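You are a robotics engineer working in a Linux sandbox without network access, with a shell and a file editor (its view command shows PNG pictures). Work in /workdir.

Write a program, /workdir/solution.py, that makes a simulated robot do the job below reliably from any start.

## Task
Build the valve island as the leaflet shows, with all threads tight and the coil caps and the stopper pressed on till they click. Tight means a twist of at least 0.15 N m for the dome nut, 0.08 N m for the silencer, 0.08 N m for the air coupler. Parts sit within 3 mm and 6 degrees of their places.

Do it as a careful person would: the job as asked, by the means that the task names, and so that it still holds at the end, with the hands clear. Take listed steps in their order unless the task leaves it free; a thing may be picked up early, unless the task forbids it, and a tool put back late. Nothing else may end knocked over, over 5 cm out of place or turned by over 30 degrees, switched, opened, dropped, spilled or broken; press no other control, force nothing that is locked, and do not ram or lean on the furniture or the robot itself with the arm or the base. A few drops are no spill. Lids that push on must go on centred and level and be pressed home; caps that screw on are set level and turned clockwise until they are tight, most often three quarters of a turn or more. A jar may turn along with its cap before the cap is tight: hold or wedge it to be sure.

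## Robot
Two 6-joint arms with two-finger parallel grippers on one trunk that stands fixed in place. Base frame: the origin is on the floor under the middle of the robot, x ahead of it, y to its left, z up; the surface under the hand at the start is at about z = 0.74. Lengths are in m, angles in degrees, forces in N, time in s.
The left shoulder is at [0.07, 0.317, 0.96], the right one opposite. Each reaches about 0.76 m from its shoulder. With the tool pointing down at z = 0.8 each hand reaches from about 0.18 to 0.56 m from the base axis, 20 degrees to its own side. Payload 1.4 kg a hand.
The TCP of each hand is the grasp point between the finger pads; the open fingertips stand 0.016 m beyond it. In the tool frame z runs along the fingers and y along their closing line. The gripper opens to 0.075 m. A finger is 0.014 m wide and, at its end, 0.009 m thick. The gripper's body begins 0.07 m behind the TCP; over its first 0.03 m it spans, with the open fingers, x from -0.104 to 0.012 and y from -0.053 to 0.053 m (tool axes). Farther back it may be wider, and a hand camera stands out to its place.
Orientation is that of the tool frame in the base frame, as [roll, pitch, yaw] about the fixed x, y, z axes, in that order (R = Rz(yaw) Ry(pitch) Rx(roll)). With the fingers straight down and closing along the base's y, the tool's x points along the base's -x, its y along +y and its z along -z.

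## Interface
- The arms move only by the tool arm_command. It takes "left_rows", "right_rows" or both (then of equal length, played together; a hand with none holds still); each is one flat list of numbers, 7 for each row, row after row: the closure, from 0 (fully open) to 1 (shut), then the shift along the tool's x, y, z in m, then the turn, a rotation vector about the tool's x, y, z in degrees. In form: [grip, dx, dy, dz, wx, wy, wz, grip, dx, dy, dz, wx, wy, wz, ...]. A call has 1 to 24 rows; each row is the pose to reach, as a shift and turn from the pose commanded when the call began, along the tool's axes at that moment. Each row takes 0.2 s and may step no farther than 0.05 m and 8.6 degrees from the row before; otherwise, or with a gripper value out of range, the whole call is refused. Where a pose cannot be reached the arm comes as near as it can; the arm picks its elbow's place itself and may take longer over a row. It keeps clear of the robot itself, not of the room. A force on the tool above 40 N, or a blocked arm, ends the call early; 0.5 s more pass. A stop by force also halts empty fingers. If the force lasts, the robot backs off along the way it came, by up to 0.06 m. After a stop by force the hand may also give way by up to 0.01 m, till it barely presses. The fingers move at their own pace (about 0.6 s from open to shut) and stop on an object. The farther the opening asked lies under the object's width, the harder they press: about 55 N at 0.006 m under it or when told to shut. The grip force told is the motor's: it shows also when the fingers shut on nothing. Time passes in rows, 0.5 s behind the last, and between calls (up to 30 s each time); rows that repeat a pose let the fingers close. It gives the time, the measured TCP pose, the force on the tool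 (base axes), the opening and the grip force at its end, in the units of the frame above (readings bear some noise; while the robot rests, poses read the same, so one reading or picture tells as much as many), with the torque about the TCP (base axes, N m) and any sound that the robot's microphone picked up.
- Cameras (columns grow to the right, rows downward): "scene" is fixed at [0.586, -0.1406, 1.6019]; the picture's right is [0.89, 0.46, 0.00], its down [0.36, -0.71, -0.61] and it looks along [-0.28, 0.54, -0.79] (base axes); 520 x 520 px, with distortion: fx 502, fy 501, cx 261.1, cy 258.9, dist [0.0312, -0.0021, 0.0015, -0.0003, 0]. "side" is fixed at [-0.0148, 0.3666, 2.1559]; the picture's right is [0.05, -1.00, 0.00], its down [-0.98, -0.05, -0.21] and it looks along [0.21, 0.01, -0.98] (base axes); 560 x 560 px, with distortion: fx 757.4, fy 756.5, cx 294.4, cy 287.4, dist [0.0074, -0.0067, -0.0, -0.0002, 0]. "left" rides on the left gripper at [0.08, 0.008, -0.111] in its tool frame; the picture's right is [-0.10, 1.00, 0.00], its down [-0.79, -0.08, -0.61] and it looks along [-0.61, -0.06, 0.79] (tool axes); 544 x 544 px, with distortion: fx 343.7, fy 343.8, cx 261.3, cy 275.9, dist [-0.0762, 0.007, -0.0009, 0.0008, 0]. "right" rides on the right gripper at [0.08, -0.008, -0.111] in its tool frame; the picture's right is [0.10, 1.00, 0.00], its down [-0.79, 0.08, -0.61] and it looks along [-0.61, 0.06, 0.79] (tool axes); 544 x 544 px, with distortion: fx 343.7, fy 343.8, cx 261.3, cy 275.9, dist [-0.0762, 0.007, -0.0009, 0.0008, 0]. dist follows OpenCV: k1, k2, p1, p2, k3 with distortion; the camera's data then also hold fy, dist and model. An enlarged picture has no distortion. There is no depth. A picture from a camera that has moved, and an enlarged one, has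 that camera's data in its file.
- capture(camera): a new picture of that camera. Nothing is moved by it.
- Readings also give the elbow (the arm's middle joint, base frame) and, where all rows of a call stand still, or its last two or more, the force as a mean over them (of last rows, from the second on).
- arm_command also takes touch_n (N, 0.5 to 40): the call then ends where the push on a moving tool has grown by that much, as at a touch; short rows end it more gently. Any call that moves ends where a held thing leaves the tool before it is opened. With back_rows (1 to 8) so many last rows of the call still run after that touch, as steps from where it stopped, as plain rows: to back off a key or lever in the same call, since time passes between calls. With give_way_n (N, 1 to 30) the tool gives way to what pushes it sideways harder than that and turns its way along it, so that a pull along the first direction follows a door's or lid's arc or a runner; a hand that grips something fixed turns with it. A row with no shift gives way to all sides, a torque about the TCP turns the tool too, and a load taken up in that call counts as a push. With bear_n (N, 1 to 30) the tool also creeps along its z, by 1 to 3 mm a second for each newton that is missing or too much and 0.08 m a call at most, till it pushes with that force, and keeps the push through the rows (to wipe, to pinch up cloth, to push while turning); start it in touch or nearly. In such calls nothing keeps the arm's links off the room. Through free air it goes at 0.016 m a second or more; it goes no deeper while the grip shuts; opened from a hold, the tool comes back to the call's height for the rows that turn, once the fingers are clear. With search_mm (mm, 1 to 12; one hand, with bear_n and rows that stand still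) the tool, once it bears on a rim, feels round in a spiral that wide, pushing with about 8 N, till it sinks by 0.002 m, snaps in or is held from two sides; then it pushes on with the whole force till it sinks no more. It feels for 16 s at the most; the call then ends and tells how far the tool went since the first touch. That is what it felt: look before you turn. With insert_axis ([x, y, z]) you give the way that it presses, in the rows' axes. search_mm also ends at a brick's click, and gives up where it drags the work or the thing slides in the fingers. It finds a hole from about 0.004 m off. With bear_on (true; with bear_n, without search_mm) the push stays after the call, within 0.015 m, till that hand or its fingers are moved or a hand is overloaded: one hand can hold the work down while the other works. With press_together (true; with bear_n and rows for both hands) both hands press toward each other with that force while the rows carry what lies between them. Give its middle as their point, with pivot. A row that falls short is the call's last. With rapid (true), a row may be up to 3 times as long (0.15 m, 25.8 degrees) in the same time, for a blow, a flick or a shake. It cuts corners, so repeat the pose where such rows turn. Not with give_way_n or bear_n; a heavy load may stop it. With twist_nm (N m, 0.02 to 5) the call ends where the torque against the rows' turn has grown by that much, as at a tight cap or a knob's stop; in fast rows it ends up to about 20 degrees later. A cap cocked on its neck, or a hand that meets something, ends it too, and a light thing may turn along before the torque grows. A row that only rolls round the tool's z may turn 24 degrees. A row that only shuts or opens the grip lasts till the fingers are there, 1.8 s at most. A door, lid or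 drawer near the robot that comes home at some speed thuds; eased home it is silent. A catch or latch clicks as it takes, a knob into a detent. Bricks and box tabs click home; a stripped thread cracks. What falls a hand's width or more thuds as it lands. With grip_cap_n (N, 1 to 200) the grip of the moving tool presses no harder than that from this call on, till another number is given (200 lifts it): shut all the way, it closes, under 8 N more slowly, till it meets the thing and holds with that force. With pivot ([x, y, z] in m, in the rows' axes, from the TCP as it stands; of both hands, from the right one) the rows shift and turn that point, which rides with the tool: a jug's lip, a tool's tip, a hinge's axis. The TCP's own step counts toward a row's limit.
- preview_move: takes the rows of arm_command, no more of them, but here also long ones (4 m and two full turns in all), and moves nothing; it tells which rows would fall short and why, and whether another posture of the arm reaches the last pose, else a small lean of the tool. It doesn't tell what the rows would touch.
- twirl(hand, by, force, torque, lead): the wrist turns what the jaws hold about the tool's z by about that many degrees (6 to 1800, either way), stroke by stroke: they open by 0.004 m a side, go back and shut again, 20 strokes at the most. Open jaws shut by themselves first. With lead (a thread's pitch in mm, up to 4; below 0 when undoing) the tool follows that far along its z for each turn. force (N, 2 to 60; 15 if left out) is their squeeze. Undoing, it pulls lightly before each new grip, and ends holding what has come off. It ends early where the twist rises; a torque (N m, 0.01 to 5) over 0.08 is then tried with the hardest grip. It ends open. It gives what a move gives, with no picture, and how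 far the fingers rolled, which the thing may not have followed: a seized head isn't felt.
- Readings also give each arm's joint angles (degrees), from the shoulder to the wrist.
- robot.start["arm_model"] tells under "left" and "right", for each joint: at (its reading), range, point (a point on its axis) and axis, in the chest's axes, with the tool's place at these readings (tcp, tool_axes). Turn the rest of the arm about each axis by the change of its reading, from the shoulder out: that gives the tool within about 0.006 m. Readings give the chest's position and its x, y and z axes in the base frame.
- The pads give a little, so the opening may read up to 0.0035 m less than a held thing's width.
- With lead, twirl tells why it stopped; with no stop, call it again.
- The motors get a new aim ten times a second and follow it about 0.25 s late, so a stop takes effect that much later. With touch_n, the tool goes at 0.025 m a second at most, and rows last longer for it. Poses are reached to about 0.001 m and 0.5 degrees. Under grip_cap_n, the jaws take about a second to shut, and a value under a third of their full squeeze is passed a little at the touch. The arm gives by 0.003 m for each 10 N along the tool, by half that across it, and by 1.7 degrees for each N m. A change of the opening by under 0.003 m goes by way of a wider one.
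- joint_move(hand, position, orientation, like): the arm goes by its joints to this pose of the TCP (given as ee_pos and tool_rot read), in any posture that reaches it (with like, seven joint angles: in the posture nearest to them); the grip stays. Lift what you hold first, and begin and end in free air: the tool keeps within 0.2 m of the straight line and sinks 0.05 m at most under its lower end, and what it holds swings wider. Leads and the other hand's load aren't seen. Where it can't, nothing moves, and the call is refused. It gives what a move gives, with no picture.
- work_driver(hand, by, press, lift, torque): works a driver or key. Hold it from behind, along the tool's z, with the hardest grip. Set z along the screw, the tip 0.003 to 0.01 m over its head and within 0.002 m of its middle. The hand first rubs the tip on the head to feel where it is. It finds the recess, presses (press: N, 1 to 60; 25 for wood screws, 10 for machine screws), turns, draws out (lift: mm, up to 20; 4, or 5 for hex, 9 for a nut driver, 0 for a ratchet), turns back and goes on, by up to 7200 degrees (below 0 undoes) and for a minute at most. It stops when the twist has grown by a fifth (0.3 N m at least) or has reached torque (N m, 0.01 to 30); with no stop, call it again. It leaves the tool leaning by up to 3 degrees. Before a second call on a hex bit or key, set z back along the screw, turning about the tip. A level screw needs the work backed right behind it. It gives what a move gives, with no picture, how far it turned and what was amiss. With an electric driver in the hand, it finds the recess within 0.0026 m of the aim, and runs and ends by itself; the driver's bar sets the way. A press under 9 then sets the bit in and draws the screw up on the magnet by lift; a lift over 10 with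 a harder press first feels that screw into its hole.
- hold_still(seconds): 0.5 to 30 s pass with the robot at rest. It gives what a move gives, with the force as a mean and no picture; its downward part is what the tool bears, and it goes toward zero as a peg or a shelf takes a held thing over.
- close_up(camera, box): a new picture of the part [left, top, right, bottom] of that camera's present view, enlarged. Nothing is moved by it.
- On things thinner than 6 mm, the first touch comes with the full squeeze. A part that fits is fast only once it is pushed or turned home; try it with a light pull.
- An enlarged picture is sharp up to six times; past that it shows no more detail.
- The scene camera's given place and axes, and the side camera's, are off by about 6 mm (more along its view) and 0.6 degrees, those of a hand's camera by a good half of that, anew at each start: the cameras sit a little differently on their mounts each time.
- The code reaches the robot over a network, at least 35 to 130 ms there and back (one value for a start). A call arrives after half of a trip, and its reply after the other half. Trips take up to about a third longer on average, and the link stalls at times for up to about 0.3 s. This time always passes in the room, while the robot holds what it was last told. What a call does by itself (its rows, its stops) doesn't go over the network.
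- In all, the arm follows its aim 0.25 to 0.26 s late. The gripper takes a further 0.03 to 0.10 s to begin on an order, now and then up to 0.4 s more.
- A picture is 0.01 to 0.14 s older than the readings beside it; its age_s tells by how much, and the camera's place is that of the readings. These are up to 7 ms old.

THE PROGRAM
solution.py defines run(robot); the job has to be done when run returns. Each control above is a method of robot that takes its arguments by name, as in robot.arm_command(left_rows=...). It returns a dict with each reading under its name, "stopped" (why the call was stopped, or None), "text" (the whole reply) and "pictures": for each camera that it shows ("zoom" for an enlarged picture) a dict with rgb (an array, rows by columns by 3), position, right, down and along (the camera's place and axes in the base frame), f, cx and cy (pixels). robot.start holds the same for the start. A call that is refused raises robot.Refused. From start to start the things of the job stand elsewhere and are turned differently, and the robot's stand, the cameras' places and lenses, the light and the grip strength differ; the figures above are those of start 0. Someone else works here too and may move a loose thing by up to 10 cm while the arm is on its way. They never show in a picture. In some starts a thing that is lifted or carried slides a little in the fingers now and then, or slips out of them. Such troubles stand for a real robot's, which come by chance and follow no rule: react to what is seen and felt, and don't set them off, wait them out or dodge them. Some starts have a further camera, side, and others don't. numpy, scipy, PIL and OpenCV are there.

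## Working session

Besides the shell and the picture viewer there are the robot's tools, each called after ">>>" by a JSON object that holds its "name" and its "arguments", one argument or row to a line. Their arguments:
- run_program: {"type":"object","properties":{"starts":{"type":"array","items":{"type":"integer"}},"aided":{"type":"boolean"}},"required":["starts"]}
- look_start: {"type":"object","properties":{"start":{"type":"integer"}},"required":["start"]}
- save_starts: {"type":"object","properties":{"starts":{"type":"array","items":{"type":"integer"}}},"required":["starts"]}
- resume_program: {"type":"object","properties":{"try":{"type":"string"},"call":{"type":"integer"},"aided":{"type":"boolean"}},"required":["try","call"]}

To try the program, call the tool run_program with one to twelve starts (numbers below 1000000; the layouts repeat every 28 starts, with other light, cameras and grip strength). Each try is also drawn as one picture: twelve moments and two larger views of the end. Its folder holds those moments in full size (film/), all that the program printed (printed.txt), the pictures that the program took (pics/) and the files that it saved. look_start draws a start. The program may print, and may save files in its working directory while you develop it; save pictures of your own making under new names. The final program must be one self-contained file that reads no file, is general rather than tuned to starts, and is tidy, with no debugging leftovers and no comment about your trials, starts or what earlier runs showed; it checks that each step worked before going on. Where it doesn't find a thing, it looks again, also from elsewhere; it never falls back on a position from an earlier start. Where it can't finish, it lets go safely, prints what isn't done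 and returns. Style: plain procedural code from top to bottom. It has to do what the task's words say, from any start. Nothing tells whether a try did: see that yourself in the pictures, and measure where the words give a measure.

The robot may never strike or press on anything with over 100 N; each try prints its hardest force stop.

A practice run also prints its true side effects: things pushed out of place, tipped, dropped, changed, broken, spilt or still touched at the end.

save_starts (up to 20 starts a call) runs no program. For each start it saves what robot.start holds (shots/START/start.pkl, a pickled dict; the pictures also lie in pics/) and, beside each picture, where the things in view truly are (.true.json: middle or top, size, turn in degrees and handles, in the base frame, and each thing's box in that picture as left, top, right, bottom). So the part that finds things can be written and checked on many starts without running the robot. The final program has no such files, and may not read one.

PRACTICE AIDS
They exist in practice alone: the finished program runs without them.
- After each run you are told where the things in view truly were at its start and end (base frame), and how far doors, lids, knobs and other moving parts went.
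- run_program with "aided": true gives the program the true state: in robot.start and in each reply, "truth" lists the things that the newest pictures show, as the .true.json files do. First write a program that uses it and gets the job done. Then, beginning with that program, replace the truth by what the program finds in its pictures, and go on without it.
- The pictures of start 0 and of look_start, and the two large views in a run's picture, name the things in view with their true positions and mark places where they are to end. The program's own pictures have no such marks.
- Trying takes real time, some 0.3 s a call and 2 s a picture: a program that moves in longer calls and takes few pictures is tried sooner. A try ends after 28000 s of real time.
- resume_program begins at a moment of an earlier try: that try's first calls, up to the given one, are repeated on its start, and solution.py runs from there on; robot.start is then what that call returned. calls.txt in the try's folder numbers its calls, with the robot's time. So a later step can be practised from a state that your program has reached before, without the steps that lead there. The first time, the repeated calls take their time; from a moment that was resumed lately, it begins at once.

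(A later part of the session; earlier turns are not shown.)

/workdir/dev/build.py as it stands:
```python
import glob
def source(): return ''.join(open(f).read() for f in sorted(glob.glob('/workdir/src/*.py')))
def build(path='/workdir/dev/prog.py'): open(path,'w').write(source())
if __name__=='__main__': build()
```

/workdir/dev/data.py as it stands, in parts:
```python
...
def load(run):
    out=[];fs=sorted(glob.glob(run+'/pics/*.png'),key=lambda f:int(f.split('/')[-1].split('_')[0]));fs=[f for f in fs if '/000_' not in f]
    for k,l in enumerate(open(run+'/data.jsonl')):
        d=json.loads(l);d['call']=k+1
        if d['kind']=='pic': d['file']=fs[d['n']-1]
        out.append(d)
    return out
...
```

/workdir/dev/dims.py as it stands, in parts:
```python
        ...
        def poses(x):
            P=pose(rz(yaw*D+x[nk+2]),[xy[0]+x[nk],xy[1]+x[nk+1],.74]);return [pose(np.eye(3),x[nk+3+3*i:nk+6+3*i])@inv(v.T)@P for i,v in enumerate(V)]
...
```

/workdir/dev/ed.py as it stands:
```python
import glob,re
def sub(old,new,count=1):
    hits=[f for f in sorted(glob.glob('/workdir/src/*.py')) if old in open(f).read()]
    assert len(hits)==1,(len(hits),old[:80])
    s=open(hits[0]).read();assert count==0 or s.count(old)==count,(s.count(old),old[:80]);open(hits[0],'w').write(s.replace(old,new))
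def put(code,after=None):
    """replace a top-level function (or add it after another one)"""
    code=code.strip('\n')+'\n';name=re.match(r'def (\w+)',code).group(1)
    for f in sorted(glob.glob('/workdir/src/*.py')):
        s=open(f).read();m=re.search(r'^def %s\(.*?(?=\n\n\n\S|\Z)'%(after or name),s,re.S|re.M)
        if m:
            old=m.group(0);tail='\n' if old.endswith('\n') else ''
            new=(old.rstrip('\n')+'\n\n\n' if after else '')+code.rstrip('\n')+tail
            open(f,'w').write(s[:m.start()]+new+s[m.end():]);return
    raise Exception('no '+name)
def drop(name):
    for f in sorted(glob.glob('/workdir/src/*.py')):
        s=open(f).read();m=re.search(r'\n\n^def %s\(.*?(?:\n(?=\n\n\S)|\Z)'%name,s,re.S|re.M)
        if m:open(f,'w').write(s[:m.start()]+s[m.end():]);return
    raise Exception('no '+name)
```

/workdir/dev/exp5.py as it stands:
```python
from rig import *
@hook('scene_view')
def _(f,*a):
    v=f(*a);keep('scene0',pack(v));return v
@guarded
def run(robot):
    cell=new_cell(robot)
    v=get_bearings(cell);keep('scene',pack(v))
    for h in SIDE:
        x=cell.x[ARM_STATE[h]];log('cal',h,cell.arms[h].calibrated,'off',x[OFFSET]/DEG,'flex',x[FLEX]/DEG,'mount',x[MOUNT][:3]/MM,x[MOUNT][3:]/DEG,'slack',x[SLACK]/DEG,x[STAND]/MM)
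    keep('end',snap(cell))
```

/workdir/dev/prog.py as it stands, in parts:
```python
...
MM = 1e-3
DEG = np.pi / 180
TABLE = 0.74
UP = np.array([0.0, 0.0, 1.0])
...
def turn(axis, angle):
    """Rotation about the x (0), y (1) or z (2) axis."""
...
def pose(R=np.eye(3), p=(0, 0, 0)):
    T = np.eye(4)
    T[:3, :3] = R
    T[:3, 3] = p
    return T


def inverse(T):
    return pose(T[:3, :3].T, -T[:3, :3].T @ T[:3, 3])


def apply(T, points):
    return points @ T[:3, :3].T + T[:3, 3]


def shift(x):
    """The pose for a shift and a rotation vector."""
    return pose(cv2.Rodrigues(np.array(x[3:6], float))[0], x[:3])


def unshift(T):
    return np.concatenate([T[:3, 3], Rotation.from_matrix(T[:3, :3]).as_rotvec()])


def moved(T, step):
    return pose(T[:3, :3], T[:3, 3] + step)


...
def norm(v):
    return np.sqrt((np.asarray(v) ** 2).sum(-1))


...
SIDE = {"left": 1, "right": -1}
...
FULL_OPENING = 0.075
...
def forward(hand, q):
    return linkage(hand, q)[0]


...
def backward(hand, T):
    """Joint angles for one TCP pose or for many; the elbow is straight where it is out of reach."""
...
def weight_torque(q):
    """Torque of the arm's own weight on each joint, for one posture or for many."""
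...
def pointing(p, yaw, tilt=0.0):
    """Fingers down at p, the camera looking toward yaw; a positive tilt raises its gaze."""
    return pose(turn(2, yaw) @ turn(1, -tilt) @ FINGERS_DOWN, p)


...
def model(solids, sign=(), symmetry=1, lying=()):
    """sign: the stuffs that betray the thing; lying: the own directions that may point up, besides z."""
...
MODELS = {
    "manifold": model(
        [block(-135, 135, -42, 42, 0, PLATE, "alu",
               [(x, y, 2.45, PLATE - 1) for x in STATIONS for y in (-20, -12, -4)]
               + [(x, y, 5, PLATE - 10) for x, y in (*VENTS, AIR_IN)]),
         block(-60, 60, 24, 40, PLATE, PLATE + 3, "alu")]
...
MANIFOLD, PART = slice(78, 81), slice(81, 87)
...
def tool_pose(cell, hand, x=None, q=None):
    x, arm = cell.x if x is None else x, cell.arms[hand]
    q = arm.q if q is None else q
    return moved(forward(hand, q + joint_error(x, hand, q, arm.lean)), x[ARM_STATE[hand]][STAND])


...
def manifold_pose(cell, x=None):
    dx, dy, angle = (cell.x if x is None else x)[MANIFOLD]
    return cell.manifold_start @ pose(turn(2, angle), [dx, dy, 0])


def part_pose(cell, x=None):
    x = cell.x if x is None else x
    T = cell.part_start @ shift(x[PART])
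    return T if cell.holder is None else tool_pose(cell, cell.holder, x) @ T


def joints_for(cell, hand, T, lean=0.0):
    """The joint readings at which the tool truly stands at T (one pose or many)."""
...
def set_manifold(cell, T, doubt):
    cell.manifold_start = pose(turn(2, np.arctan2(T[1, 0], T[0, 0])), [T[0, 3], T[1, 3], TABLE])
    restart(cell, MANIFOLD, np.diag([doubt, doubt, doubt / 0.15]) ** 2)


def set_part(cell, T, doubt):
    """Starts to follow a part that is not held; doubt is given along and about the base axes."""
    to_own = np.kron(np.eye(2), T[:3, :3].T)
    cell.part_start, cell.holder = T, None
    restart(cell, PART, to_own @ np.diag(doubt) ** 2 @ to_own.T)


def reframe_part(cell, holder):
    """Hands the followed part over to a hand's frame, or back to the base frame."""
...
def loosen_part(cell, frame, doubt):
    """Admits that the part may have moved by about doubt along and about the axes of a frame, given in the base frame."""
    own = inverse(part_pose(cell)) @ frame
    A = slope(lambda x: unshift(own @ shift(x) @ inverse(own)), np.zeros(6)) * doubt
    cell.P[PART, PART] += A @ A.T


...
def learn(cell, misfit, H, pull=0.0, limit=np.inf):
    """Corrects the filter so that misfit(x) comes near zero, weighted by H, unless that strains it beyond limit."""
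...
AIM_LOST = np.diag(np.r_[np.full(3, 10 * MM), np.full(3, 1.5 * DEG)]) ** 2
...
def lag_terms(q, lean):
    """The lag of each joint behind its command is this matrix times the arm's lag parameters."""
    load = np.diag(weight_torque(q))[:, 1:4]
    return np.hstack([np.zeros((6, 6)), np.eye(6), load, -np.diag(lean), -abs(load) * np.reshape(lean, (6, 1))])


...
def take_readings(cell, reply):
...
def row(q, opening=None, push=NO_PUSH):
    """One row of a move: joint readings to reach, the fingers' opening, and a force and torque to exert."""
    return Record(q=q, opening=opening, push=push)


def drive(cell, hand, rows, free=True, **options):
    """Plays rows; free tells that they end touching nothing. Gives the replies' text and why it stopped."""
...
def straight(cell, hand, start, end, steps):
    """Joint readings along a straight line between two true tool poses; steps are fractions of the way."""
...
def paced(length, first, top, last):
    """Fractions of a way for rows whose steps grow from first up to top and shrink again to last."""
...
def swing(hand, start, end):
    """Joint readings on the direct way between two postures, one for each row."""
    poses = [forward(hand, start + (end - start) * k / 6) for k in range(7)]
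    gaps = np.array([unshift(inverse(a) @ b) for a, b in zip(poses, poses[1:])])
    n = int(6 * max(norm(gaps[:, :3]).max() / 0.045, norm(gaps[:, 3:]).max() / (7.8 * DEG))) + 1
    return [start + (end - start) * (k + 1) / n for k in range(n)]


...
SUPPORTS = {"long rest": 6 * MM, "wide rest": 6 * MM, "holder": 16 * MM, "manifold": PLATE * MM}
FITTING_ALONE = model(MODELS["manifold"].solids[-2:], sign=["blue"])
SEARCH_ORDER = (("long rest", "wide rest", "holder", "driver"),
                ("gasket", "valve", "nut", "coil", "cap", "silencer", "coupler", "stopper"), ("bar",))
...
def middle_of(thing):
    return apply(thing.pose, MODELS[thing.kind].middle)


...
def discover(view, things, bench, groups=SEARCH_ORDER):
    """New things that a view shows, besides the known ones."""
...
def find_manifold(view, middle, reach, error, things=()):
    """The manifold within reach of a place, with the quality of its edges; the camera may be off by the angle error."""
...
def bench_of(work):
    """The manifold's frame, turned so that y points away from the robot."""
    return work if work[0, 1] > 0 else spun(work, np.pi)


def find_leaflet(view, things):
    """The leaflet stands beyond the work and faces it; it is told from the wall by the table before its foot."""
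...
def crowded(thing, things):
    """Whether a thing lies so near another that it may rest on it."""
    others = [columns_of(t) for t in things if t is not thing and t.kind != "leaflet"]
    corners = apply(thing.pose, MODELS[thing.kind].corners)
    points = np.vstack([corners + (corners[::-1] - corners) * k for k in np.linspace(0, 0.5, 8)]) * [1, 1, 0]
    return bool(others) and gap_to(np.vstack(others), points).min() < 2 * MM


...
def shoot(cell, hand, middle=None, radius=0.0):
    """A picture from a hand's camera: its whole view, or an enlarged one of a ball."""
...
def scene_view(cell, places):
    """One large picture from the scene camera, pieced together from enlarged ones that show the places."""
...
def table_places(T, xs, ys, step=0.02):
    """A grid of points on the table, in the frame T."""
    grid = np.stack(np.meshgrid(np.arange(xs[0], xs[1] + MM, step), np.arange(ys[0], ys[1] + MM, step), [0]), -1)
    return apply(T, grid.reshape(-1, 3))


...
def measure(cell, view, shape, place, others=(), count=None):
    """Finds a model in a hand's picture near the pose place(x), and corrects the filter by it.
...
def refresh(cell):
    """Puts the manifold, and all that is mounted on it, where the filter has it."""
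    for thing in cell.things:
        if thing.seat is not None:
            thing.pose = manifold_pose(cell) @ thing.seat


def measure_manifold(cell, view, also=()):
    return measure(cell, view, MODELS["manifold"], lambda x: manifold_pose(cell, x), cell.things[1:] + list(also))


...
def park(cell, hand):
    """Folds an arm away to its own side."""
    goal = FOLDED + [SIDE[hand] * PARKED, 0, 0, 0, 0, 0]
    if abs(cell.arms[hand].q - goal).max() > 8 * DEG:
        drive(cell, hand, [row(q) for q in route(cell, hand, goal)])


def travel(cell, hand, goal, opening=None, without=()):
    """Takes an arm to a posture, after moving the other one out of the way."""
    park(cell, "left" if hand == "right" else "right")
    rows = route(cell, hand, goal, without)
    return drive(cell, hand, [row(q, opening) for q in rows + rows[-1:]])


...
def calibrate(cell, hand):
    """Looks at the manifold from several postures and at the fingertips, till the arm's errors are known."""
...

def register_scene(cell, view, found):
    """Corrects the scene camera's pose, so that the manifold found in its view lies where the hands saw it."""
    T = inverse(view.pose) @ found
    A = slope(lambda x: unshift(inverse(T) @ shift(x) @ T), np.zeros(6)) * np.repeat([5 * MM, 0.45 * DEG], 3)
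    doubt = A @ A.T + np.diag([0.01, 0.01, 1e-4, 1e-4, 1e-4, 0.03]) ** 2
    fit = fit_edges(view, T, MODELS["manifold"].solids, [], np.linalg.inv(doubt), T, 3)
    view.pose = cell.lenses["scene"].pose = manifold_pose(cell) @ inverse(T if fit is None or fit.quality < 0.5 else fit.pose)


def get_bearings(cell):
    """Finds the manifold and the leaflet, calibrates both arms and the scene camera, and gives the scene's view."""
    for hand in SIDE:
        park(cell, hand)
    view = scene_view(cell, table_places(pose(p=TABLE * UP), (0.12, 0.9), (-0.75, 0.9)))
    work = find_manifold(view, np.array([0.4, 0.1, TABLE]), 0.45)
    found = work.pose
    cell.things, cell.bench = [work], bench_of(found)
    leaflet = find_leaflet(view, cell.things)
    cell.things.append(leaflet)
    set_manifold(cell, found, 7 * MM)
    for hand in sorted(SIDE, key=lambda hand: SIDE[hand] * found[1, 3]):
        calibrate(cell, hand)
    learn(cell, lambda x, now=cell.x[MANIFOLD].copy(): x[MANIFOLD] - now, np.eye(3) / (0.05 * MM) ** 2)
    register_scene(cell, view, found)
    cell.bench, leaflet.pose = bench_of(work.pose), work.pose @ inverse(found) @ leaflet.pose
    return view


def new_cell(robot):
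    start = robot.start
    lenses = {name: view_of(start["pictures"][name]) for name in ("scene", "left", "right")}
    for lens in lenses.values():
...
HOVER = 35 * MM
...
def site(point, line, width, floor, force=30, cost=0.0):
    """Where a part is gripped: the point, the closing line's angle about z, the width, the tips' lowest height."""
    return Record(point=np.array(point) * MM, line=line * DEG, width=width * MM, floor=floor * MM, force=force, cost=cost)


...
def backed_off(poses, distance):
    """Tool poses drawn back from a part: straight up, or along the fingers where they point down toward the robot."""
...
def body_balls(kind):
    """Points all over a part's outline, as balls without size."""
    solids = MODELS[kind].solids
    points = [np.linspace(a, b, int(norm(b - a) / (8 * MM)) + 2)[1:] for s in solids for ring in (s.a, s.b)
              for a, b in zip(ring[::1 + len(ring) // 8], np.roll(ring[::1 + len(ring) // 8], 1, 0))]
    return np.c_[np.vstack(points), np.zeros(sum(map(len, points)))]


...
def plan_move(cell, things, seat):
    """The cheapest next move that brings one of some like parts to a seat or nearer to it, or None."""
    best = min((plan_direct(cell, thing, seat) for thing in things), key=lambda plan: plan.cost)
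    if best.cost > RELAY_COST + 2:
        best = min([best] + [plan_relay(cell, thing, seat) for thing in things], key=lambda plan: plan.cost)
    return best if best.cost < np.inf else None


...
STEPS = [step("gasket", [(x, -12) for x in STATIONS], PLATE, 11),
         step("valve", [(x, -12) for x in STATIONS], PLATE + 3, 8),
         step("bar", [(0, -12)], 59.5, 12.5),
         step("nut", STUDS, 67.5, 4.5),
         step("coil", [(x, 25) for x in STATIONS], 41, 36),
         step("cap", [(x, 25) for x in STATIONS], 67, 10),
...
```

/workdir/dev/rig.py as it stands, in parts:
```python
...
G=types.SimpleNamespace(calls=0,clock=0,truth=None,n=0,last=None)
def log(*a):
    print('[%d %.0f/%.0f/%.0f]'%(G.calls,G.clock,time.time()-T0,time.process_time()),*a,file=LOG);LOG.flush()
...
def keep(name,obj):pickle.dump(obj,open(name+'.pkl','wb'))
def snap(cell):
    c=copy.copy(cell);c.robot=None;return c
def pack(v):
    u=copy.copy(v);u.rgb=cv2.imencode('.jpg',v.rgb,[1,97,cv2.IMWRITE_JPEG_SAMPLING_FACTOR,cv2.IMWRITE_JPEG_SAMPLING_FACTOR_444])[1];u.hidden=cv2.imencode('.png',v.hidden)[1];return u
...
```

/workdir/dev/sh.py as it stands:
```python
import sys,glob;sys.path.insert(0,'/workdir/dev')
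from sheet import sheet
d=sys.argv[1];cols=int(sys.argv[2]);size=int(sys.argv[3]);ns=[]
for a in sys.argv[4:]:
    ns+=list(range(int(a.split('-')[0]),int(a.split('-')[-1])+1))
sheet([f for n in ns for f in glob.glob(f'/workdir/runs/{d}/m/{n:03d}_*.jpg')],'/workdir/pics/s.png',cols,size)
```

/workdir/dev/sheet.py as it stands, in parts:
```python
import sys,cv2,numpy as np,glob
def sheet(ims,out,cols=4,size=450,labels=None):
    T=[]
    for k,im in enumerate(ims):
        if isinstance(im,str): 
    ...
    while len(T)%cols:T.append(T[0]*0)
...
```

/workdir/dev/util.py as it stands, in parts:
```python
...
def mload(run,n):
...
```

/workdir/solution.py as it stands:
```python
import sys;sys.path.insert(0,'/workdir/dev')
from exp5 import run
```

```bash
cd /workdir; cat > src/k_handling.py <<'EOF'


# ---------------------------------------------------------------- taking and putting down

def glide(cell, hand, poses, opening=None, last=4 * MM):
    """Moves the tool through true poses on straight lines, slowing down toward the last one."""
    postures, start = [], tool_pose(cell, hand)
    for end in poses:
        gap = unshift(inverse(start) @ end)
        postures += straight(cell, hand, start, end, paced(norm(gap[:3]) + 0.2 * norm(gap[3:]), 8 * MM, 0.03, last if end is poses[-1] else 0.02))
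        start = end
    return drive(cell, hand, [row(q, opening) for q in postures + postures[-1:]])


def work_fingers(cell, hand, opening, force=None):
    """Opens or shuts the fingers where they are; shut, they press with the force."""
    options = {} if force is None else {"grip_cap_n": float(force)}
    rows = [float(np.clip(1 - opening / FULL_OPENING, 0, 1)), 0, 0, 0, 0, 0, 0]
    take_readings(cell, cell.robot.arm_command(**{hand + "_rows": rows}, **options))
    cell.arms[hand].opening = opening


def others_than(cell, thing):
    return [other for other in cell.things if other is not thing]


def measure_part(cell, view, thing):
    """Finds the followed part in a view."""
    fit = measure(cell, view, MODELS[thing.kind], lambda x: part_pose(cell, x), others_than(cell, thing))
    thing.pose = part_pose(cell)
    return fit


def look_at_part(cell, hand, thing, margin):
    thing.pose = part_pose(cell)
    view = shoot(cell, hand, middle_of(thing), MODELS[thing.kind].radius + margin)
    return view, measure_part(cell, view, thing)


def follow(cell, thing):
    """Has the filter follow a loose part from its last known place."""
    spin = min(3 * MM / MODELS[thing.kind].radius, 0.3)
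    level = abs(apply(thing.pose, MODELS[thing.kind].corners)[:, 2].min() - TABLE) < 1.5 * MM and not crowded(thing, cell.things)
    set_part(cell, thing.pose, [4 * MM, 4 * MM, 0.3 * MM, 0.005, 0.005, spin] if level else [4 * MM, 4 * MM, 2.5 * MM, 0.07, 0.07, spin])


def note_grip(cell, hand, place):
    """Tells the filter that the fingers have drawn the part to their middle and squared it."""
    reframe_part(cell, hand)
    frame = pose(tool_pose(cell, hand)[:3, :3], apply(part_pose(cell), place.point))
    loosen_part(cell, frame, [0.7 * MM, 3 * MM, 0.4 * MM, 4 * DEG, 1 * DEG, 10 * DEG])
    line = turn(2, place.line)[:, 0]

    def misfit(x):
        held = cell.part_start @ shift(x[PART])
        return np.array([apply(held, place.point)[1], held[0, :3] @ line, held[2, :3] @ line])
    learn(cell, misfit, np.diag([0.3 * MM, 0.7 * DEG, 0.5 * DEG]) ** 2 * 0 + np.diag(np.array([0.3 * MM, 0.7 * DEG, 0.5 * DEG]) ** -2.0))


def held_pose(cell):
    return cell.part_start @ shift(cell.x[PART])


def take(cell, plan):
    """Looks at a part from above it, grips it and lifts it; tells whether it is in the hand."""
    hand, thing, grasp = plan.hand, plan.thing, plan.grasp
    arm = cell.arms[hand]
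    thing.pose = plan.start
    opening = min(grasp.opening + 12 * MM, FULL_OPENING)
    travel(cell, hand, joints_for(cell, hand, backed_off(thing.pose @ grasp.taken, HOVER)), opening)
    follow(cell, thing)
    if look_at_part(cell, hand, thing, 0.018)[1] is None:
        return False
    goal = thing.pose @ grasp.taken
    glide(cell, hand, [backed_off(goal, 0.65 * HOVER), goal])
    look_at_part(cell, hand, thing, 0.01)
    work_fingers(cell, hand, 0, grasp.site.force)
    note_grip(cell, hand, grasp.site)
    glide(cell, hand, [backed_off(tool_pose(cell, hand), HOVER)], last=0.015)
    arm.load = apply(held_pose(cell), body_balls(thing.kind)[:, :3])
    return abs(arm.width - grasp.site.width) < 4 * MM and look_at_part(cell, hand, thing, 0.006)[1] is not None


def let_go(cell, hand, thing, width):
    """Opens the fingers a little and draws them up."""
    reframe_part(cell, None)
    thing.pose = part_pose(cell)
    work_fingers(cell, hand, min(width + 8 * MM, FULL_OPENING))
    cell.arms[hand].load = np.zeros((0, 3))
    glide(cell, hand, [backed_off(tool_pose(cell, hand), HOVER)], last=0.015)


def set_down(cell, plan):
    """Puts the held part on a spot of the table."""
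    hand, goal = plan.hand, plan.spot @ inverse(held_pose(cell))
    travel(cell, hand, joints_for(cell, hand, backed_off(goal, HOVER)), without=[plan.thing])
    glide(cell, hand, [moved(goal, -1 * MM * UP)])
    let_go(cell, hand, plan.thing, plan.grasp.site.width)
    plan.thing.pose = plan.spot


def over_seat(cell, plan, height):
    """The tool's pose that holds the part at a height over its seat."""
    return moved(manifold_pose(cell) @ plan.seat, UP * height) @ inverse(held_pose(cell))


def seat_error(cell, plan):
    """How the held part lies off its seat, along and about the manifold's axes."""
    work = manifold_pose(cell)
    return unshift(pose(p=-plan.seat[:3, 3]) @ inverse(work) @ part_pose(cell) @ inverse(pose(plan.seat[:3, :3])))
EOF
cat > dev/t.py <<'EOF'
from ed import *
sub('np.diag([0.3 * MM, 0.7 * DEG, 0.5 * DEG]) ** 2 * 0 + ','')
drop('register_scene')
sub('FITTING_ALONE = model(MODELS["manifold"].solids[-2:], sign=["blue"])\n','')
put('''
def get_bearings(cell):
    """Finds the manifold and the leaflet, calibrates both arms and the scene camera, and gives the scene's view."""
    for hand in SIDE:
        park(cell, hand)
    view = scene_view(cell, table_places(pose(p=TABLE * UP), (0.12, 0.9), (-0.75, 0.9)))
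    work = find_manifold(view, np.array([0.4, 0.1, TABLE]), 0.42, 0.5 * DEG)
    seen = inverse(view.pose) @ work.pose
    set_manifold(cell, work.pose, 7 * MM)
    cell.things = [work]
    refresh(cell)
    view.pose, cell.bench = work.pose @ inverse(seen), bench_of(work.pose)
    leaflet = find_leaflet(view, cell.things)
    cell.things.append(leaflet)
    beside = inverse(work.pose) @ leaflet.pose
    for hand in sorted(SIDE, key=lambda hand: SIDE[hand] * work.pose[1, 3]):
        calibrate(cell, hand)
    learn(cell, lambda x, now=cell.x[MANIFOLD].copy(): x[MANIFOLD] - now, np.eye(3) / (0.05 * MM) ** 2)
    view.pose = cell.lenses["scene"].pose = work.pose @ inverse(seen)
    cell.bench, leaflet.pose = bench_of(work.pose), work.pose @ beside
    return view
''')
EOF
OMP_NUM_THREADS=1 python dev/t.py
cat >> dev/rig.py <<'EOF'
def checkpoint(name,cell,**k):
    keep('ck_'+name,dict(cell=snap(cell),calls=G.calls,**k));log('CHECKPOINT',name,G.calls)
def restore(robot,path):
    d=pickle.load(open('/workdir/runs/'+path+'.pkl','rb'));d['cell'].robot=robot;G.calls=d['calls'];return Record(**d)
def brief(cell,plan):
    e=seat_error(cell,plan);arm=cell.arms[plan.hand]
    return 'off %s %s F %s M %s w %.1f'%(e[:3]/MM,e[3:]/DEG,arm.force,arm.moment,arm.width/MM)
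def pl(p):return 'plan %s %s cost %.1f site %s tilt %.0f %s'%(p.thing.kind,p.hand,p.cost,p.grasp.site.point/MM,np.arccos(-p.grasp.taken[2,2])/DEG,'relay' if p.spot is not None else '') if p else 'no plan'
EOF
cat > dev/exp6.py <<'EOF'
from rig import *
def look(cell,plan,whole=True):
    if whole:measure_manifold(cell,shoot(cell,plan.hand))
    v,f=look_at_part(cell,plan.hand,plan.thing,0.012);measure_manifold(cell,v);log(brief(cell,plan))
def lower(cell,plan,h,force,step=2*MM):
    hand=plan.hand;start=tool_pose(cell,hand);end=over_seat(cell,plan,h);n=int(norm((end-start)[:3,3])/step)+1
    qs=straight(cell,hand,start,end,np.arange(1,n+1)/n);push=np.array([0,0,-force,0,0,0.])
    drive(cell,hand,[row(q) for q in qs]+[row(qs[-1],None,push*k) for k in (.5,1,1)],free=False);log(brief(cell,plan))
@guarded
def run(robot):
    cell=new_cell(robot)
    v=get_bearings(cell);keep('scene',pack(v))
    cell.things+=discover(v,cell.things,cell.bench);log([t.kind for t in cell.things])
    checkpoint('0',cell)
    for i,seat in enumerate(STEPS[0]+STEPS[1]):
        for k in range(3):
            plan=plan_move(cell,[t for t in cell.things if t.kind==seat.kind and t.seat is None],seat);log(pl(plan))
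            if not take(cell,plan):log('take failed');return
            if plan.spot is None:break
            set_down(cell,plan)
        hand=plan.hand
        travel(cell,hand,joints_for(cell,hand,over_seat(cell,plan,seat.entry+25*MM)),without=[plan.thing]);look(cell,plan)
        glide(cell,hand,[over_seat(cell,plan,seat.entry+9*MM)]);look(cell,plan,False)
        checkpoint('h%d'%i,cell,plan=plan,seat=seat)
        lower(cell,plan,0,4);look(cell,plan,False)
        if seat_error(cell,plan)[2]>3*MM:
            r=robot.arm_command(**{hand+'_rows':[1,0,0,0,0,0,0]*3},bear_n=8,search_mm=3,insert_axis=list(-tool_pose(cell,hand)[2,:3]));take_readings(cell,r);log(r['text'][-400:]);log(brief(cell,plan))
            cell.arms[hand].aim=forward(hand,cell.arms[hand].q);cell.arms[hand].lag_doubt[:6,:6]+=AIM_LOST;look(cell,plan,False)
        let_go(cell,hand,plan.thing,plan.grasp.site.width);plan.thing.seat=plan.seat;refresh(cell)
        look_at_part(cell,hand,plan.thing,0.01);log('after',brief(cell,plan));refresh(cell)
        checkpoint('d%d'%i,cell)
EOF
sed -i 's/exp5/exp6/' solution.py
```

```text
(no output)
```

>>> {"name": "run_program", "arguments": {
  "starts": [24]
}}

```text
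start 24: the program ran to its end; ended at 71 s after 38 calls; force stops 0; side effects: none; picture: runs/012_start24/film.png
truly, at the start (base frame, m): valve manifold middle [0.361, 0.357, 0.776], turned -89.0 degrees; valve gasket middle [0.38, 0.531, 0.741], turned 81.0 degrees; air valve middle [0.483, 0.692, 0.764], turned 18.0 degrees; solenoid coil middle [0.259, 0.499, 0.753], turned 61.0 degrees; valve gasket middle [0.462, 0.484, 0.741], turned -73.0 degrees; air valve middle [0.493, 0.574, 0.764], turned 39.0 degrees; solenoid coil middle [0.443, 0.092, 0.753], turned 119.0 degrees; valve gasket middle [0.354, 0.742, 0.741], turned -104.0 degrees; air valve middle [0.654, 0.415, 0.764], turned 162.0 degrees; solenoid coil middle [0.41, 0.169, 0.753], turned -164.0 degrees; clamp bar middle [0.329, 0.633, 0.75], turned 7.0 degrees; coil cap middle [0.28, 0.211, 0.747], turned -160.0 degrees; coil cap middle [0.467, 0.012, 0.747], turned 76.0 degrees; coil cap middle [0.289, 0.029, 0.747], turned 169.0 degrees; dome nut middle [0.508, 0.184, 0.746], turned -71.0 degrees; dome nut middle [0.303, 0.167, 0.746], turned 45.0 degrees
truly, at the end (base frame, m): valve manifold middle [0.361, 0.357, 0.776], turned -89.0 degrees; valve gasket middle [0.38, 0.531, 0.741], turned 81.0 degrees; air valve middle [0.483, 0.692, 0.764], turned 18.0 degrees; solenoid coil middle [0.259, 0.499, 0.753], turned 61.0 degrees; valve gasket middle [0.479, 0.489, 0.741], turned -72.0 degrees; air valve middle [0.493, 0.574, 0.764], turned 39.0 degrees; solenoid coil middle [0.443, 0.092, 0.753], turned 119.0 degrees; valve gasket middle [0.354, 0.742, 0.741], turned -104.0 degrees; air valve middle [0.654, 0.415, 0.764], turned 162.0 degrees; solenoid coil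 middle [0.41, 0.169, 0.753], turned -164.0 degrees; clamp bar middle [0.329, 0.633, 0.75], turned 7.0 degrees; coil cap middle [0.28, 0.211, 0.747], turned -160.0 degrees; coil cap middle [0.467, 0.012, 0.747], turned 76.0 degrees; coil cap middle [0.289, 0.029, 0.747], turned 169.0 degrees; dome nut middle [0.508, 0.184, 0.746], turned -71.0 degrees; dome nut middle [0.303, 0.167, 0.746], turned 45.0 degrees
```

```bash
cd /workdir; cut -c1-230 runs/012_start24/log.txt | tail -42; ls runs/012_start24/m | grep jpg | tail -5
```

```text
[1 4/3/1]   drive left 13  err [ 1.01 -0.95  0.28] dq [-0.1 -0.4  0.3 -0.1 -0.3 -0.5] F [0.  1.  1.2] w 74.9 z 268.6
[2 8/7/1]   drive right 22  err [-5.24  0.98 -0.53] dq [-0.6 -0.3  0.4 -0.3 -0.9  0.1] F [ 0.  -1.6  0.6] w 74.9 z 267.8
[13 20/26/3]   drive right 35  err [-5.14  2.13  1.18] dq [ 0.39  0.02 -0.24  0.23  0.69  0.42] F [-2.6 -3.8 -0.4] w 74.9 z 189.1
[14 20/28/3]   measure 1 fingers OK q 0.46 sup 70 strain 0.9 moved [-1.27  1.37 -1.04] [ 0.12  0.06 -0.08]
[15 20/30/4]   measure 2 manifold OK q 0.79 sup 436 strain 0.7 moved [ 1.45 14.67  2.86] [0.39 0.6  0.99]
[17 30/39/4]   drive right 34  err [ 1.41 -0.86  1.86] dq [ 0.4  0.3 -0.7  0.5 -0.2 -0.4] F [ 0.2 -0.9  0.7] w 74.9 z 269.6
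[18 33/42/4]   drive left 13  err [ 0.98 -2.62 -1.1 ] dq [-0.24  0.8  -0.56  0.46 -0.51  0.16] F [-2.2 -0.6 -0.3] w 60.1 z 212.9
[19 33/44/4]   measure 3 fingers OK q 0.44 sup 57 strain 4.0 moved [-4.22 -0.29  2.6 ] [ 0.07 -0.02 -0.03]
[20 33/45/4]   measure 4 manifold OK q 0.82 sup 414 strain 1.2 moved [-2.27 20.57 -0.4 ] [ 2.54  0.88 -1.08]
[21 38/49/5]   drive left 14  err [-1.26  3.52 -0.56] dq [ 0.72 -0.48  0.5  -0.18  0.01 -0.55] F [ 0.2 -0.2 -0.5] w 75.0 z 191.1
[22 38/51/5]   measure 5 fingers OK q 0.56 sup 78 strain 2.5 moved [-0.28 -0.02  0.04] [-0.03  0.14  0.03]
[23 38/52/5]   measure 6 manifold OK q 0.81 sup 418 strain 5.7 moved [6.81 2.59 1.14] [ 0.8  -1.34 -0.37]
[24 43/55/5]   drive left 11  err [-3.56 -0.28 -4.19] dq [ 0.34 -0.22  1.12 -0.74  0.02  0.63] F [ 0.9 -0.9 -0.3] w 60.2 z 141.5
[25 43/57/5]   measure 7 fingers OK q 0.46 sup 78 strain 1.4 moved [-0.16 -0.03  0.15] [-0.    0.07 -0.01]
[26 43/58/5]   measure 8 manifold OK q 0.70 sup 598 strain 1.6 moved [-1.08 -1.81 -0.6 ] [-0.03  0.39 -0.  ]
[27 49/62/5]   drive left 18  err [ 0.37  1.02 -2.52] dq [ 0.16  0.64  0.19 -0.8   0.07  0.08] F [ 0.5 -0.7 -0.2] w 75.2 z 83.8
[28 49/64/6]   measure 9 manifold OK q 0.79 sup 549 strain 1.9 moved [-1.16 -0.16 -0.35] [-0.05  0.04  0.05]
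[29 52/66/6]   drive left 8  err [0.56 3.68 3.13] dq [ 0.25 -0.36 -0.66  0.57  0.47 -0.66] F [-0.4 -1.1 -0.2] w 60.2 z 103.5
[30 52/68/6]   measure 10 manifold OK q 0.83 sup 434 strain 4.1 moved [ 0.3  -2.41 -0.41] [-0.37  0.13 -0.1 ]
[31 55/70/6]   drive left 12  err [-0.98  0.59 -2.75] dq [ 0.19  0.38  0.19 -0.22 -0.3  -0.51] F [-0.5  0.5 -0.2] w 75.0 z 150.8
[32 55/72/6]   measure 11 manifold OK q 0.76 sup 484 strain 8.7 moved [ 3.4   0.21 -2.21] [ 0.04 -0.4  -0.01]
[32 55/77/11] ['manifold', 'leaflet', 'long rest', 'holder', 'wide rest', 'driver', 'valve', 'valve', 'valve', 'gasket', 'gasket', 'gasket', 'coil', 'silencer', 'silencer', 'coil', 'cap', 'cap', 'cap', 'stopper', 'coil', 'nut', 'n
[32 55/77/11] CHECKPOINT 0 32
[32 55/77/11] plan gasket left cost 4.1 site [0.  0.  1.5] tilt 0 
[33 64/82/11]   drive left 12  err [-1.55  3.17 -1.53] dq [ 0.43  0.13  0.13 -0.31  0.05 -0.07] F [-0.4 -0.2  1.2] w 59.8 z 49.9
[34 64/84/11]   measure 12 gasket OK q 0.80 sup 327 strain 1.9 moved [-1.23 -1.86  1.62] [-0.26 -0.31 -0.22]
[35 66/85/11]   drive left 8  err [1.95 1.29 6.09] dq [ 0.01 -0.82  0.    0.11 -0.01 -0.09] F [ 0. -1.  1.] w 59.8 z 21.9
[36 66/86/11]   measure 13 gasket OK q 0.74 sup 383 strain 2.9 moved [-0.84 -0.76  0.55] [-0.09 -0.12 -0.11]
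[38 71/92/11]   drive left 4  err [ 2.03  0.24 -4.29] dq [-0.12  1.06 -0.89  0.1   0.02  0.04] F [ 0.1  0.5 -1.1] w 0.2 z 49.5
[38 71/92/11] take failed
[38 71/92/11] end
009_manifold.jpg
010_manifold.jpg
011_manifold.jpg
012_gasket.jpg
013_gasket.jpg
```

```bash
cd /workdir; cat > dev/t.py <<'EOF'
from util import *
d=pickle.load(open('/workdir/runs/012_start24/ck_0.pkl','rb'));a=d['cell'].arms['left']
print(a.lag[6:]/DEG);print(np.sqrt(np.diag(a.lag_doubt))[6:]/DEG)
for n in (12,13):
    c=mload('012_start24',n).cell;a=c.arms['left'];print(a.q/DEG,a.lean,weight_torque(a.q),'\n fr',-lag_terms(a.q,np.ones(6))[:,15:]@a.lag[15:]/DEG,'bias',lag_terms(a.q,np.zeros(6))@a.lag/DEG,'q-cmd',(a.q-backward('left',a.aim))/DEG)
EOF
OMP_NUM_THREADS=1 python dev/t.py; grep -A14 '^35 ' runs/012_start24/texts.txt | cut -c1-200; tail -8 runs/012_start24/calls.txt | cut -c1-200
```

```text
[ 0.6  -0.02 -0.2   0.41 -0.03  0.05  0.01 -0.06  0.3   0.22  0.46  0.3   0.43  0.48  0.4   0.06  0.04  0.1 ]
[0.16 0.32 0.33 0.3  0.17 0.18 0.03 0.06 0.37 0.07 0.13 0.13 0.12 0.08 0.08 0.02 0.02 0.1 ]
[32.3  46.68 83.23 46.84 -0.   75.65] [-1.    1.    1.   -1.   -0.87  0.51] [ 0.   10.84  4.9   0.24  0.    0.  ] 
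 fr [0.23 1.09 0.5  0.4  0.5  0.4 ] bias [ 0.71  0.19 -0.52  0.34 -0.05  0.01] q-cmd [ 1.1  -0.99 -0.79  0.64  0.47 -0.24]
[31.6  49.53 84.36 42.    0.05 75.75] [-0.19  1.    1.   -1.    0.67  0.53] [ 0.   10.96  4.75  0.26 -0.    0.  ] 
 fr [0.23 1.12 0.51 0.39 0.5  0.4 ] bias [ 0.7   0.13 -0.58  0.28 -0.05  0.01] q-cmd [ 0.85 -1.17 -1.48  0.88 -0.53 -0.24]
35 arm_command {'left_rows': 8} 
 clock: 66.2
left_ee_pos: [0.4611, 0.4975, 0.7624]
left_tool_rot: [-176.1, 1.2, -72.6]
left_ft_force: [0.0, -1.0, 1.0]
left_moment: [0.01, 0.01, 0.01]
left_gripper_width: 0.0598
left_gripper_force: 0.1
left_joint angles: [-31.5, 49.6, 0.0, 84.5, 41.7, 90.2, 75.8]
left_elbow: [0.2483, 0.4167, 1.1302]
right_ee_pos: [0.0396, -0.547, 1.0078]
right_tool_rot: [-179.7, 10.5, 85.1]
right_ft_force: [-0.4, -0.2, 0.4]
right_moment: [-0.01, 0.0, -0.01]
right_gripper_width: 0.0749
31 55.3 s arm_command
32 55.4 s capture
33 63.7 s arm_command
34 63.8 s close_up
35 66.2 s arm_command
36 66.3 s close_up
37 69.9 s arm_command
38 71.3 s arm_command
```

```bash
cd /workdir; rm -f pics/s.png; python dev/sh.py 012_start24 2 544 12-13; grep -A9 -E '^3[78] ' runs/012_start24/texts.txt | cut -c1-200 | grep -v right_
```

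```text
37 arm_command {'left_rows': 1, 'grip_cap_n': 20.0} 
 clock: 69.9
left_ee_pos: [0.4607, 0.4959, 0.7602]
left_tool_rot: [-176.6, 1.2, -72.6]
left_ft_force: [-1.8, 0.3, 0.8]
left_mean force: [-0.52, -0.21, 0.8]
left_moment: [-0.03, 0.01, -0.01]
left_gripper_width: 0.0002
left_gripper_force: 39.9
left_joint angles: [-31.5, 50.0, 0.0, 84.5, 41.8, 90.2, 75.8]
--
38 arm_command {'left_rows': 4} 
 clock: 71.3
left_ee_pos: [0.4621, 0.4955, 0.7928]
left_tool_rot: [-176.9, 1.1, -72.7]
left_ft_force: [0.1, 0.5, -1.1]
left_moment: [-0.02, -0.02, -0.01]
left_gripper_width: 0.0002
left_gripper_force: 39.9
left_joint angles: [-31.4, 47.1, 0.0, 81.8, 47.7, 90.2, 75.8]
left_elbow: [0.2407, 0.4085, 1.1416]
```

View /workdir/pics/s.png

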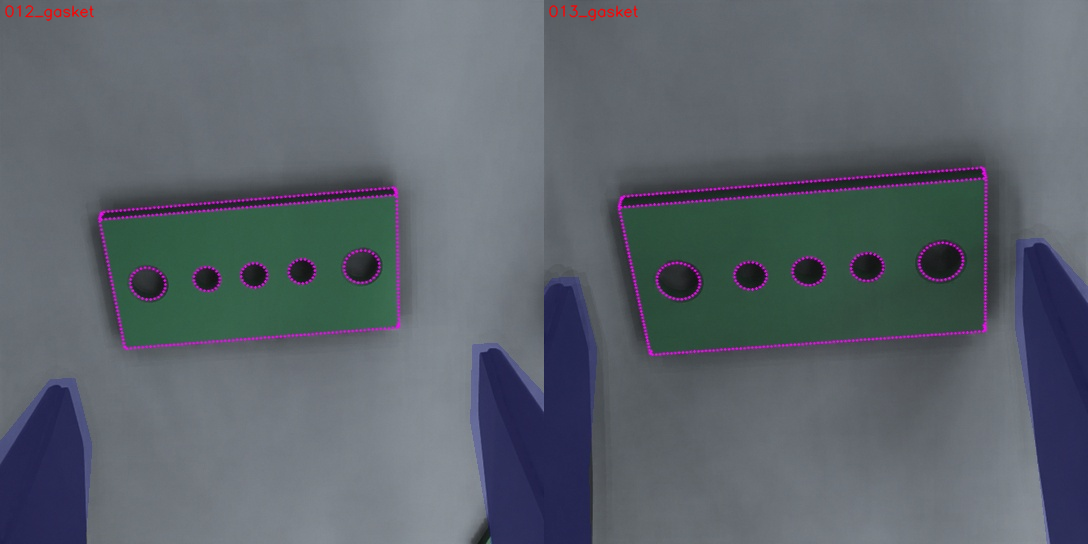

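```bash
cd /workdir; cat > dev/exp7.py <<'EOF'
from rig import *
@guarded
def run(robot):
    cell=new_cell(robot);hand='left';arm=cell.arms[hand];cell.things=[]
    park(cell,'right')
    T=pointing(np.array([.42,.36,.9]),0.3);drive(cell,hand,[row(q) for q in swing(hand,arm.q,backward(hand,T))])
    def raw(zs,**o):
        q0=arm.q;c=cell.clock;r=robot.arm_command(left_rows=[x for z in zs for x in (0,0,0,z*MM,0,0,0)],**o);take_readings(cell,r)
        return 'dt %.1f dq %s d %s'%(cell.clock-c-.2*len(zs)-.5,(arm.q-q0)[1:4]/DEG,(forward(hand,arm.q)-forward(hand,q0))[:3,3]/MM)
    for o in [{},dict(rapid=True),dict(twist_nm=5),dict(give_way_n=30),dict(touch_n=40),dict(pivot=[0,0,.01])]:
        raw([-20,-40]);raw([10,20,28,34,38,40])
        log(o,raw([-4,-8],**o));log('   next',raw([0]))
    for prof in ([10,20,30,40],[10,20,28,34,38,40],[10,20,26,30,32,34,36,37,38,39,40]):
      for k in range(2):
        raw([-20,-40]);log(len(prof),raw(prof));log('    hold',raw([0]),'|',raw([0]*10));log('    on 3',raw([3]));log('    on 3',raw([3]));log('    on 6',raw([2,4,6]));raw([-12])
EOF
sed -i 's/exp6/exp7/' solution.py
```

```text
(no output)
```

>>> {"name": "run_program", "arguments": {
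  "starts": [24]
}}

```text
start 24: the program ran to its end; ended at 113 s after 74 calls; force stops 0; side effects: none; picture: runs/013_start24/film.png
truly, at the start (base frame, m): valve manifold middle [0.361, 0.357, 0.776], turned -89.0 degrees; valve gasket middle [0.38, 0.531, 0.741], turned 81.0 degrees; air valve middle [0.483, 0.692, 0.764], turned 18.0 degrees; solenoid coil middle [0.259, 0.499, 0.753], turned 61.0 degrees; valve gasket middle [0.462, 0.484, 0.741], turned -73.0 degrees; air valve middle [0.493, 0.574, 0.764], turned 39.0 degrees; solenoid coil middle [0.443, 0.092, 0.753], turned 119.0 degrees; valve gasket middle [0.354, 0.742, 0.741], turned -104.0 degrees; air valve middle [0.654, 0.415, 0.764], turned 162.0 degrees; solenoid coil middle [0.41, 0.169, 0.753], turned -164.0 degrees; clamp bar middle [0.329, 0.633, 0.75], turned 7.0 degrees; coil cap middle [0.28, 0.211, 0.747], turned -160.0 degrees; coil cap middle [0.467, 0.012, 0.747], turned 76.0 degrees; coil cap middle [0.289, 0.029, 0.747], turned 169.0 degrees; dome nut middle [0.508, 0.184, 0.746], turned -71.0 degrees; dome nut middle [0.303, 0.167, 0.746], turned 45.0 degrees
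truly, at the end (base frame, m): valve manifold middle [0.361, 0.357, 0.776], turned -89.0 degrees; valve gasket middle [0.38, 0.531, 0.741], turned 81.0 degrees; air valve middle [0.483, 0.692, 0.764], turned 18.0 degrees; solenoid coil middle [0.259, 0.499, 0.753], turned 61.0 degrees; valve gasket middle [0.462, 0.484, 0.741], turned -73.0 degrees; air valve middle [0.493, 0.574, 0.764], turned 39.0 degrees; solenoid coil middle [0.443, 0.092, 0.753], turned 119.0 degrees; valve gasket middle [0.354, 0.742, 0.741], turned -104.0 degrees; air valve middle [0.654, 0.415, 0.764], turned 162.0 degrees; solenoid coil middle [0.41, 0.169, 0.753], turned -164.0 degrees; clamp bar middle [0.329, 0.633, 0.75], turned 7.0 degrees; coil cap middle [0.28, 0.211, 0.747], turned -160.0 degrees; coil cap middle [0.467, 0.012, 0.747], turned 76.0 degrees; coil cap middle [0.289, 0.029, 0.747], turned 169.0 degrees; dome nut middle [0.508, 0.184, 0.746], turned -71.0 degrees; dome nut middle [0.303, 0.167, 0.746], turned 45.0 degrees
```

```bash
cd /workdir; cut -d']' -f2- runs/013_start24/log.txt | cut -c1-200 | tail -44
```

```text
   drive left 9  err [-1.65 -4.67 -1.58] dq [-0.49 -0.16  0.68 -0.22 -0.7  -1.1 ] F [-3.1 -1.4 -0.9] w 74.9 z 158.8
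 {} dt 0.1 dq [-0.1  0.   0.5] d [-1.98 -0.34  0.95]
    next dt 0.1 dq [0.  0.  0.1] d [-0.41 -0.07  0.07]
 {'rapid': True} dt 1.2 dq [-0.1 -2.2  2.5] d [-0.01  1.38 10.41]
    next dt 0.2 dq [0.  0.  0.2] d [-0.83 -0.15  0.15]
 {'twist_nm': 5} dt 0.2 dq [0.  0.3 0.5] d [-3.43 -0.6  -0.74]
    next dt 0.1 dq [ 0.  -0.1  0.1] d [0.04 0.01 0.44]
 {'give_way_n': 30} dt 0.1 dq [0.  0.  0.4] d [-1.65 -0.29  0.3 ]
    next dt 0.1 dq [0. 0. 0.] d [0. 0. 0.]
 {'touch_n': 40} dt 0.1 dq [-0.1 -0.8  1.4] d [-2.27  0.26  4.58]
    next dt 0.1 dq [ 0.  -0.3  0.2] d [ 0.59 -0.55  1.24]
 {'pivot': [0, 0, 0.01]} dt 0.1 dq [0.  0.  0.5] d [-2.06 -0.36  0.38]
    next dt 0.1 dq [ 0.  -0.1  0.2] d [-0.4  -0.07  0.52]
 4 dt 0.3 dq [ 0.3  8.6 -8. ] d [ -0.3   -0.7  -39.13]
     hold dt 0.1 dq [ 0.   0.  -0.2] d [ 0.83  0.14 -0.16] | dt 0.2 dq [0.  0.1 0. ] d [-0.42 -0.07 -0.36]
     on 3 dt 0.1 dq [ 0.   0.  -0.4] d [ 1.55  0.93 -0.3 ]
     on 3 dt 0.1 dq [ 0.   0.6 -0.4] d [-0.8  -0.79 -2.49]
     on 6 dt 0.2 dq [ 0.   0.8 -1.1] d [ 1.    0.83 -3.74]
 4 dt 0.2 dq [ 0.2  7.4 -6.6] d [ -1.11  -0.85 -33.13]
     hold dt 0.2 dq [ 0.   0.  -0.1] d [ 0.41  0.07 -0.08] | dt 0.1 dq [0. 0. 0.] d [0. 0. 0.]
     on 3 dt 0.1 dq [ 0.1  0.6 -0.7] d [ 0.36  0.06 -3.33]
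     on 3 dt 0.9 dq [ 0.   1.  -1.1] d [ 0.42 -0.58 -4.48]
     on 6 dt 0.1 dq [ 0.   1.1 -1.3] d [ 0.64  0.11 -4.99]
 6 dt 0.4 dq [ 0.3  8.7 -7.3] d [ -3.49   0.05 -39.04]
     hold dt 0.1 dq [0.  0.1 0. ] d [-0.42 -0.07 -0.36] | dt 0.9 dq [-0.1  0.   0.1] d [-0.38 -0.07  0.68]
     on 3 dt 0.9 dq [ 0.1  0.  -0.1] d [ 0.28  0.7  -0.68]
     on 3 dt 0.9 dq [ 0.   1.2 -1.3] d [ 0.27  0.05 -5.36]
     on 6 dt 0.9 dq [ 0.   1.5 -1.4] d [-0.64 -0.76 -6.52]
 6 dt 1.1 dq [ 0.7 11.3 -8.9] d [ -5.65  -1.   -52.09]
     hold dt 1.0 dq [ 0.   0.  -0.1] d [ 0.41  0.07 -0.08] | dt 0.9 dq [ 0.  -1.2  0.7] d [2.1  0.37 4.89]
     on 3 dt 1.0 dq [ 0.  -0.1 -0.2] d [1.24 0.22 0.21]
     on 3 dt 1.0 dq [ 0.   1.9 -1.4] d [-2.06 -1.02 -7.98]
     on 6 dt 0.1 dq [ 0.1  1.2 -1.5] d [ 0.88  0.81 -6.12]
 11 dt 0.1 dq [ 0.3  8.1 -6.8] d [ -3.31   0.08 -36.46]
     hold dt 0.1 dq [ 0.   0.  -0.1] d [ 0.41  0.07 -0.08] | dt 0.1 dq [0. 0. 0.] d [0. 0. 0.]
     on 3 dt 0.2 dq [ 0.   1.1 -0.7] d [-1.85  0.33 -4.53]
     on 3 dt 0.1 dq [ 0.   0.4 -0.7] d [ 1.18  0.21 -2.  ]
     on 6 dt 0.1 dq [ 0.1  1.5 -1.4] d [-0.8  -0.14 -7.12]
 11 dt 0.1 dq [ 0.3  9.  -7.3] d [ -4.04  -2.03 -40.11]
     hold dt 0.2 dq [ 0.   0.  -0.1] d [ 0.41  0.07 -0.08] | dt 0.1 dq [-0.1  0.   0. ] d [0.03 0.01 0.61]
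     on 3 dt 0.1 dq [ 0.1  0.5 -0.4] d [-0.58  0.55 -2.73]
     on 3 dt 0.9 dq [ 0.   0.5 -0.9] d [ 1.6   0.28 -2.51]
     on 6 dt 0.1 dq [ 0.  1. -1.] d [-0.06 -0.67 -4.4 ]
 end
```

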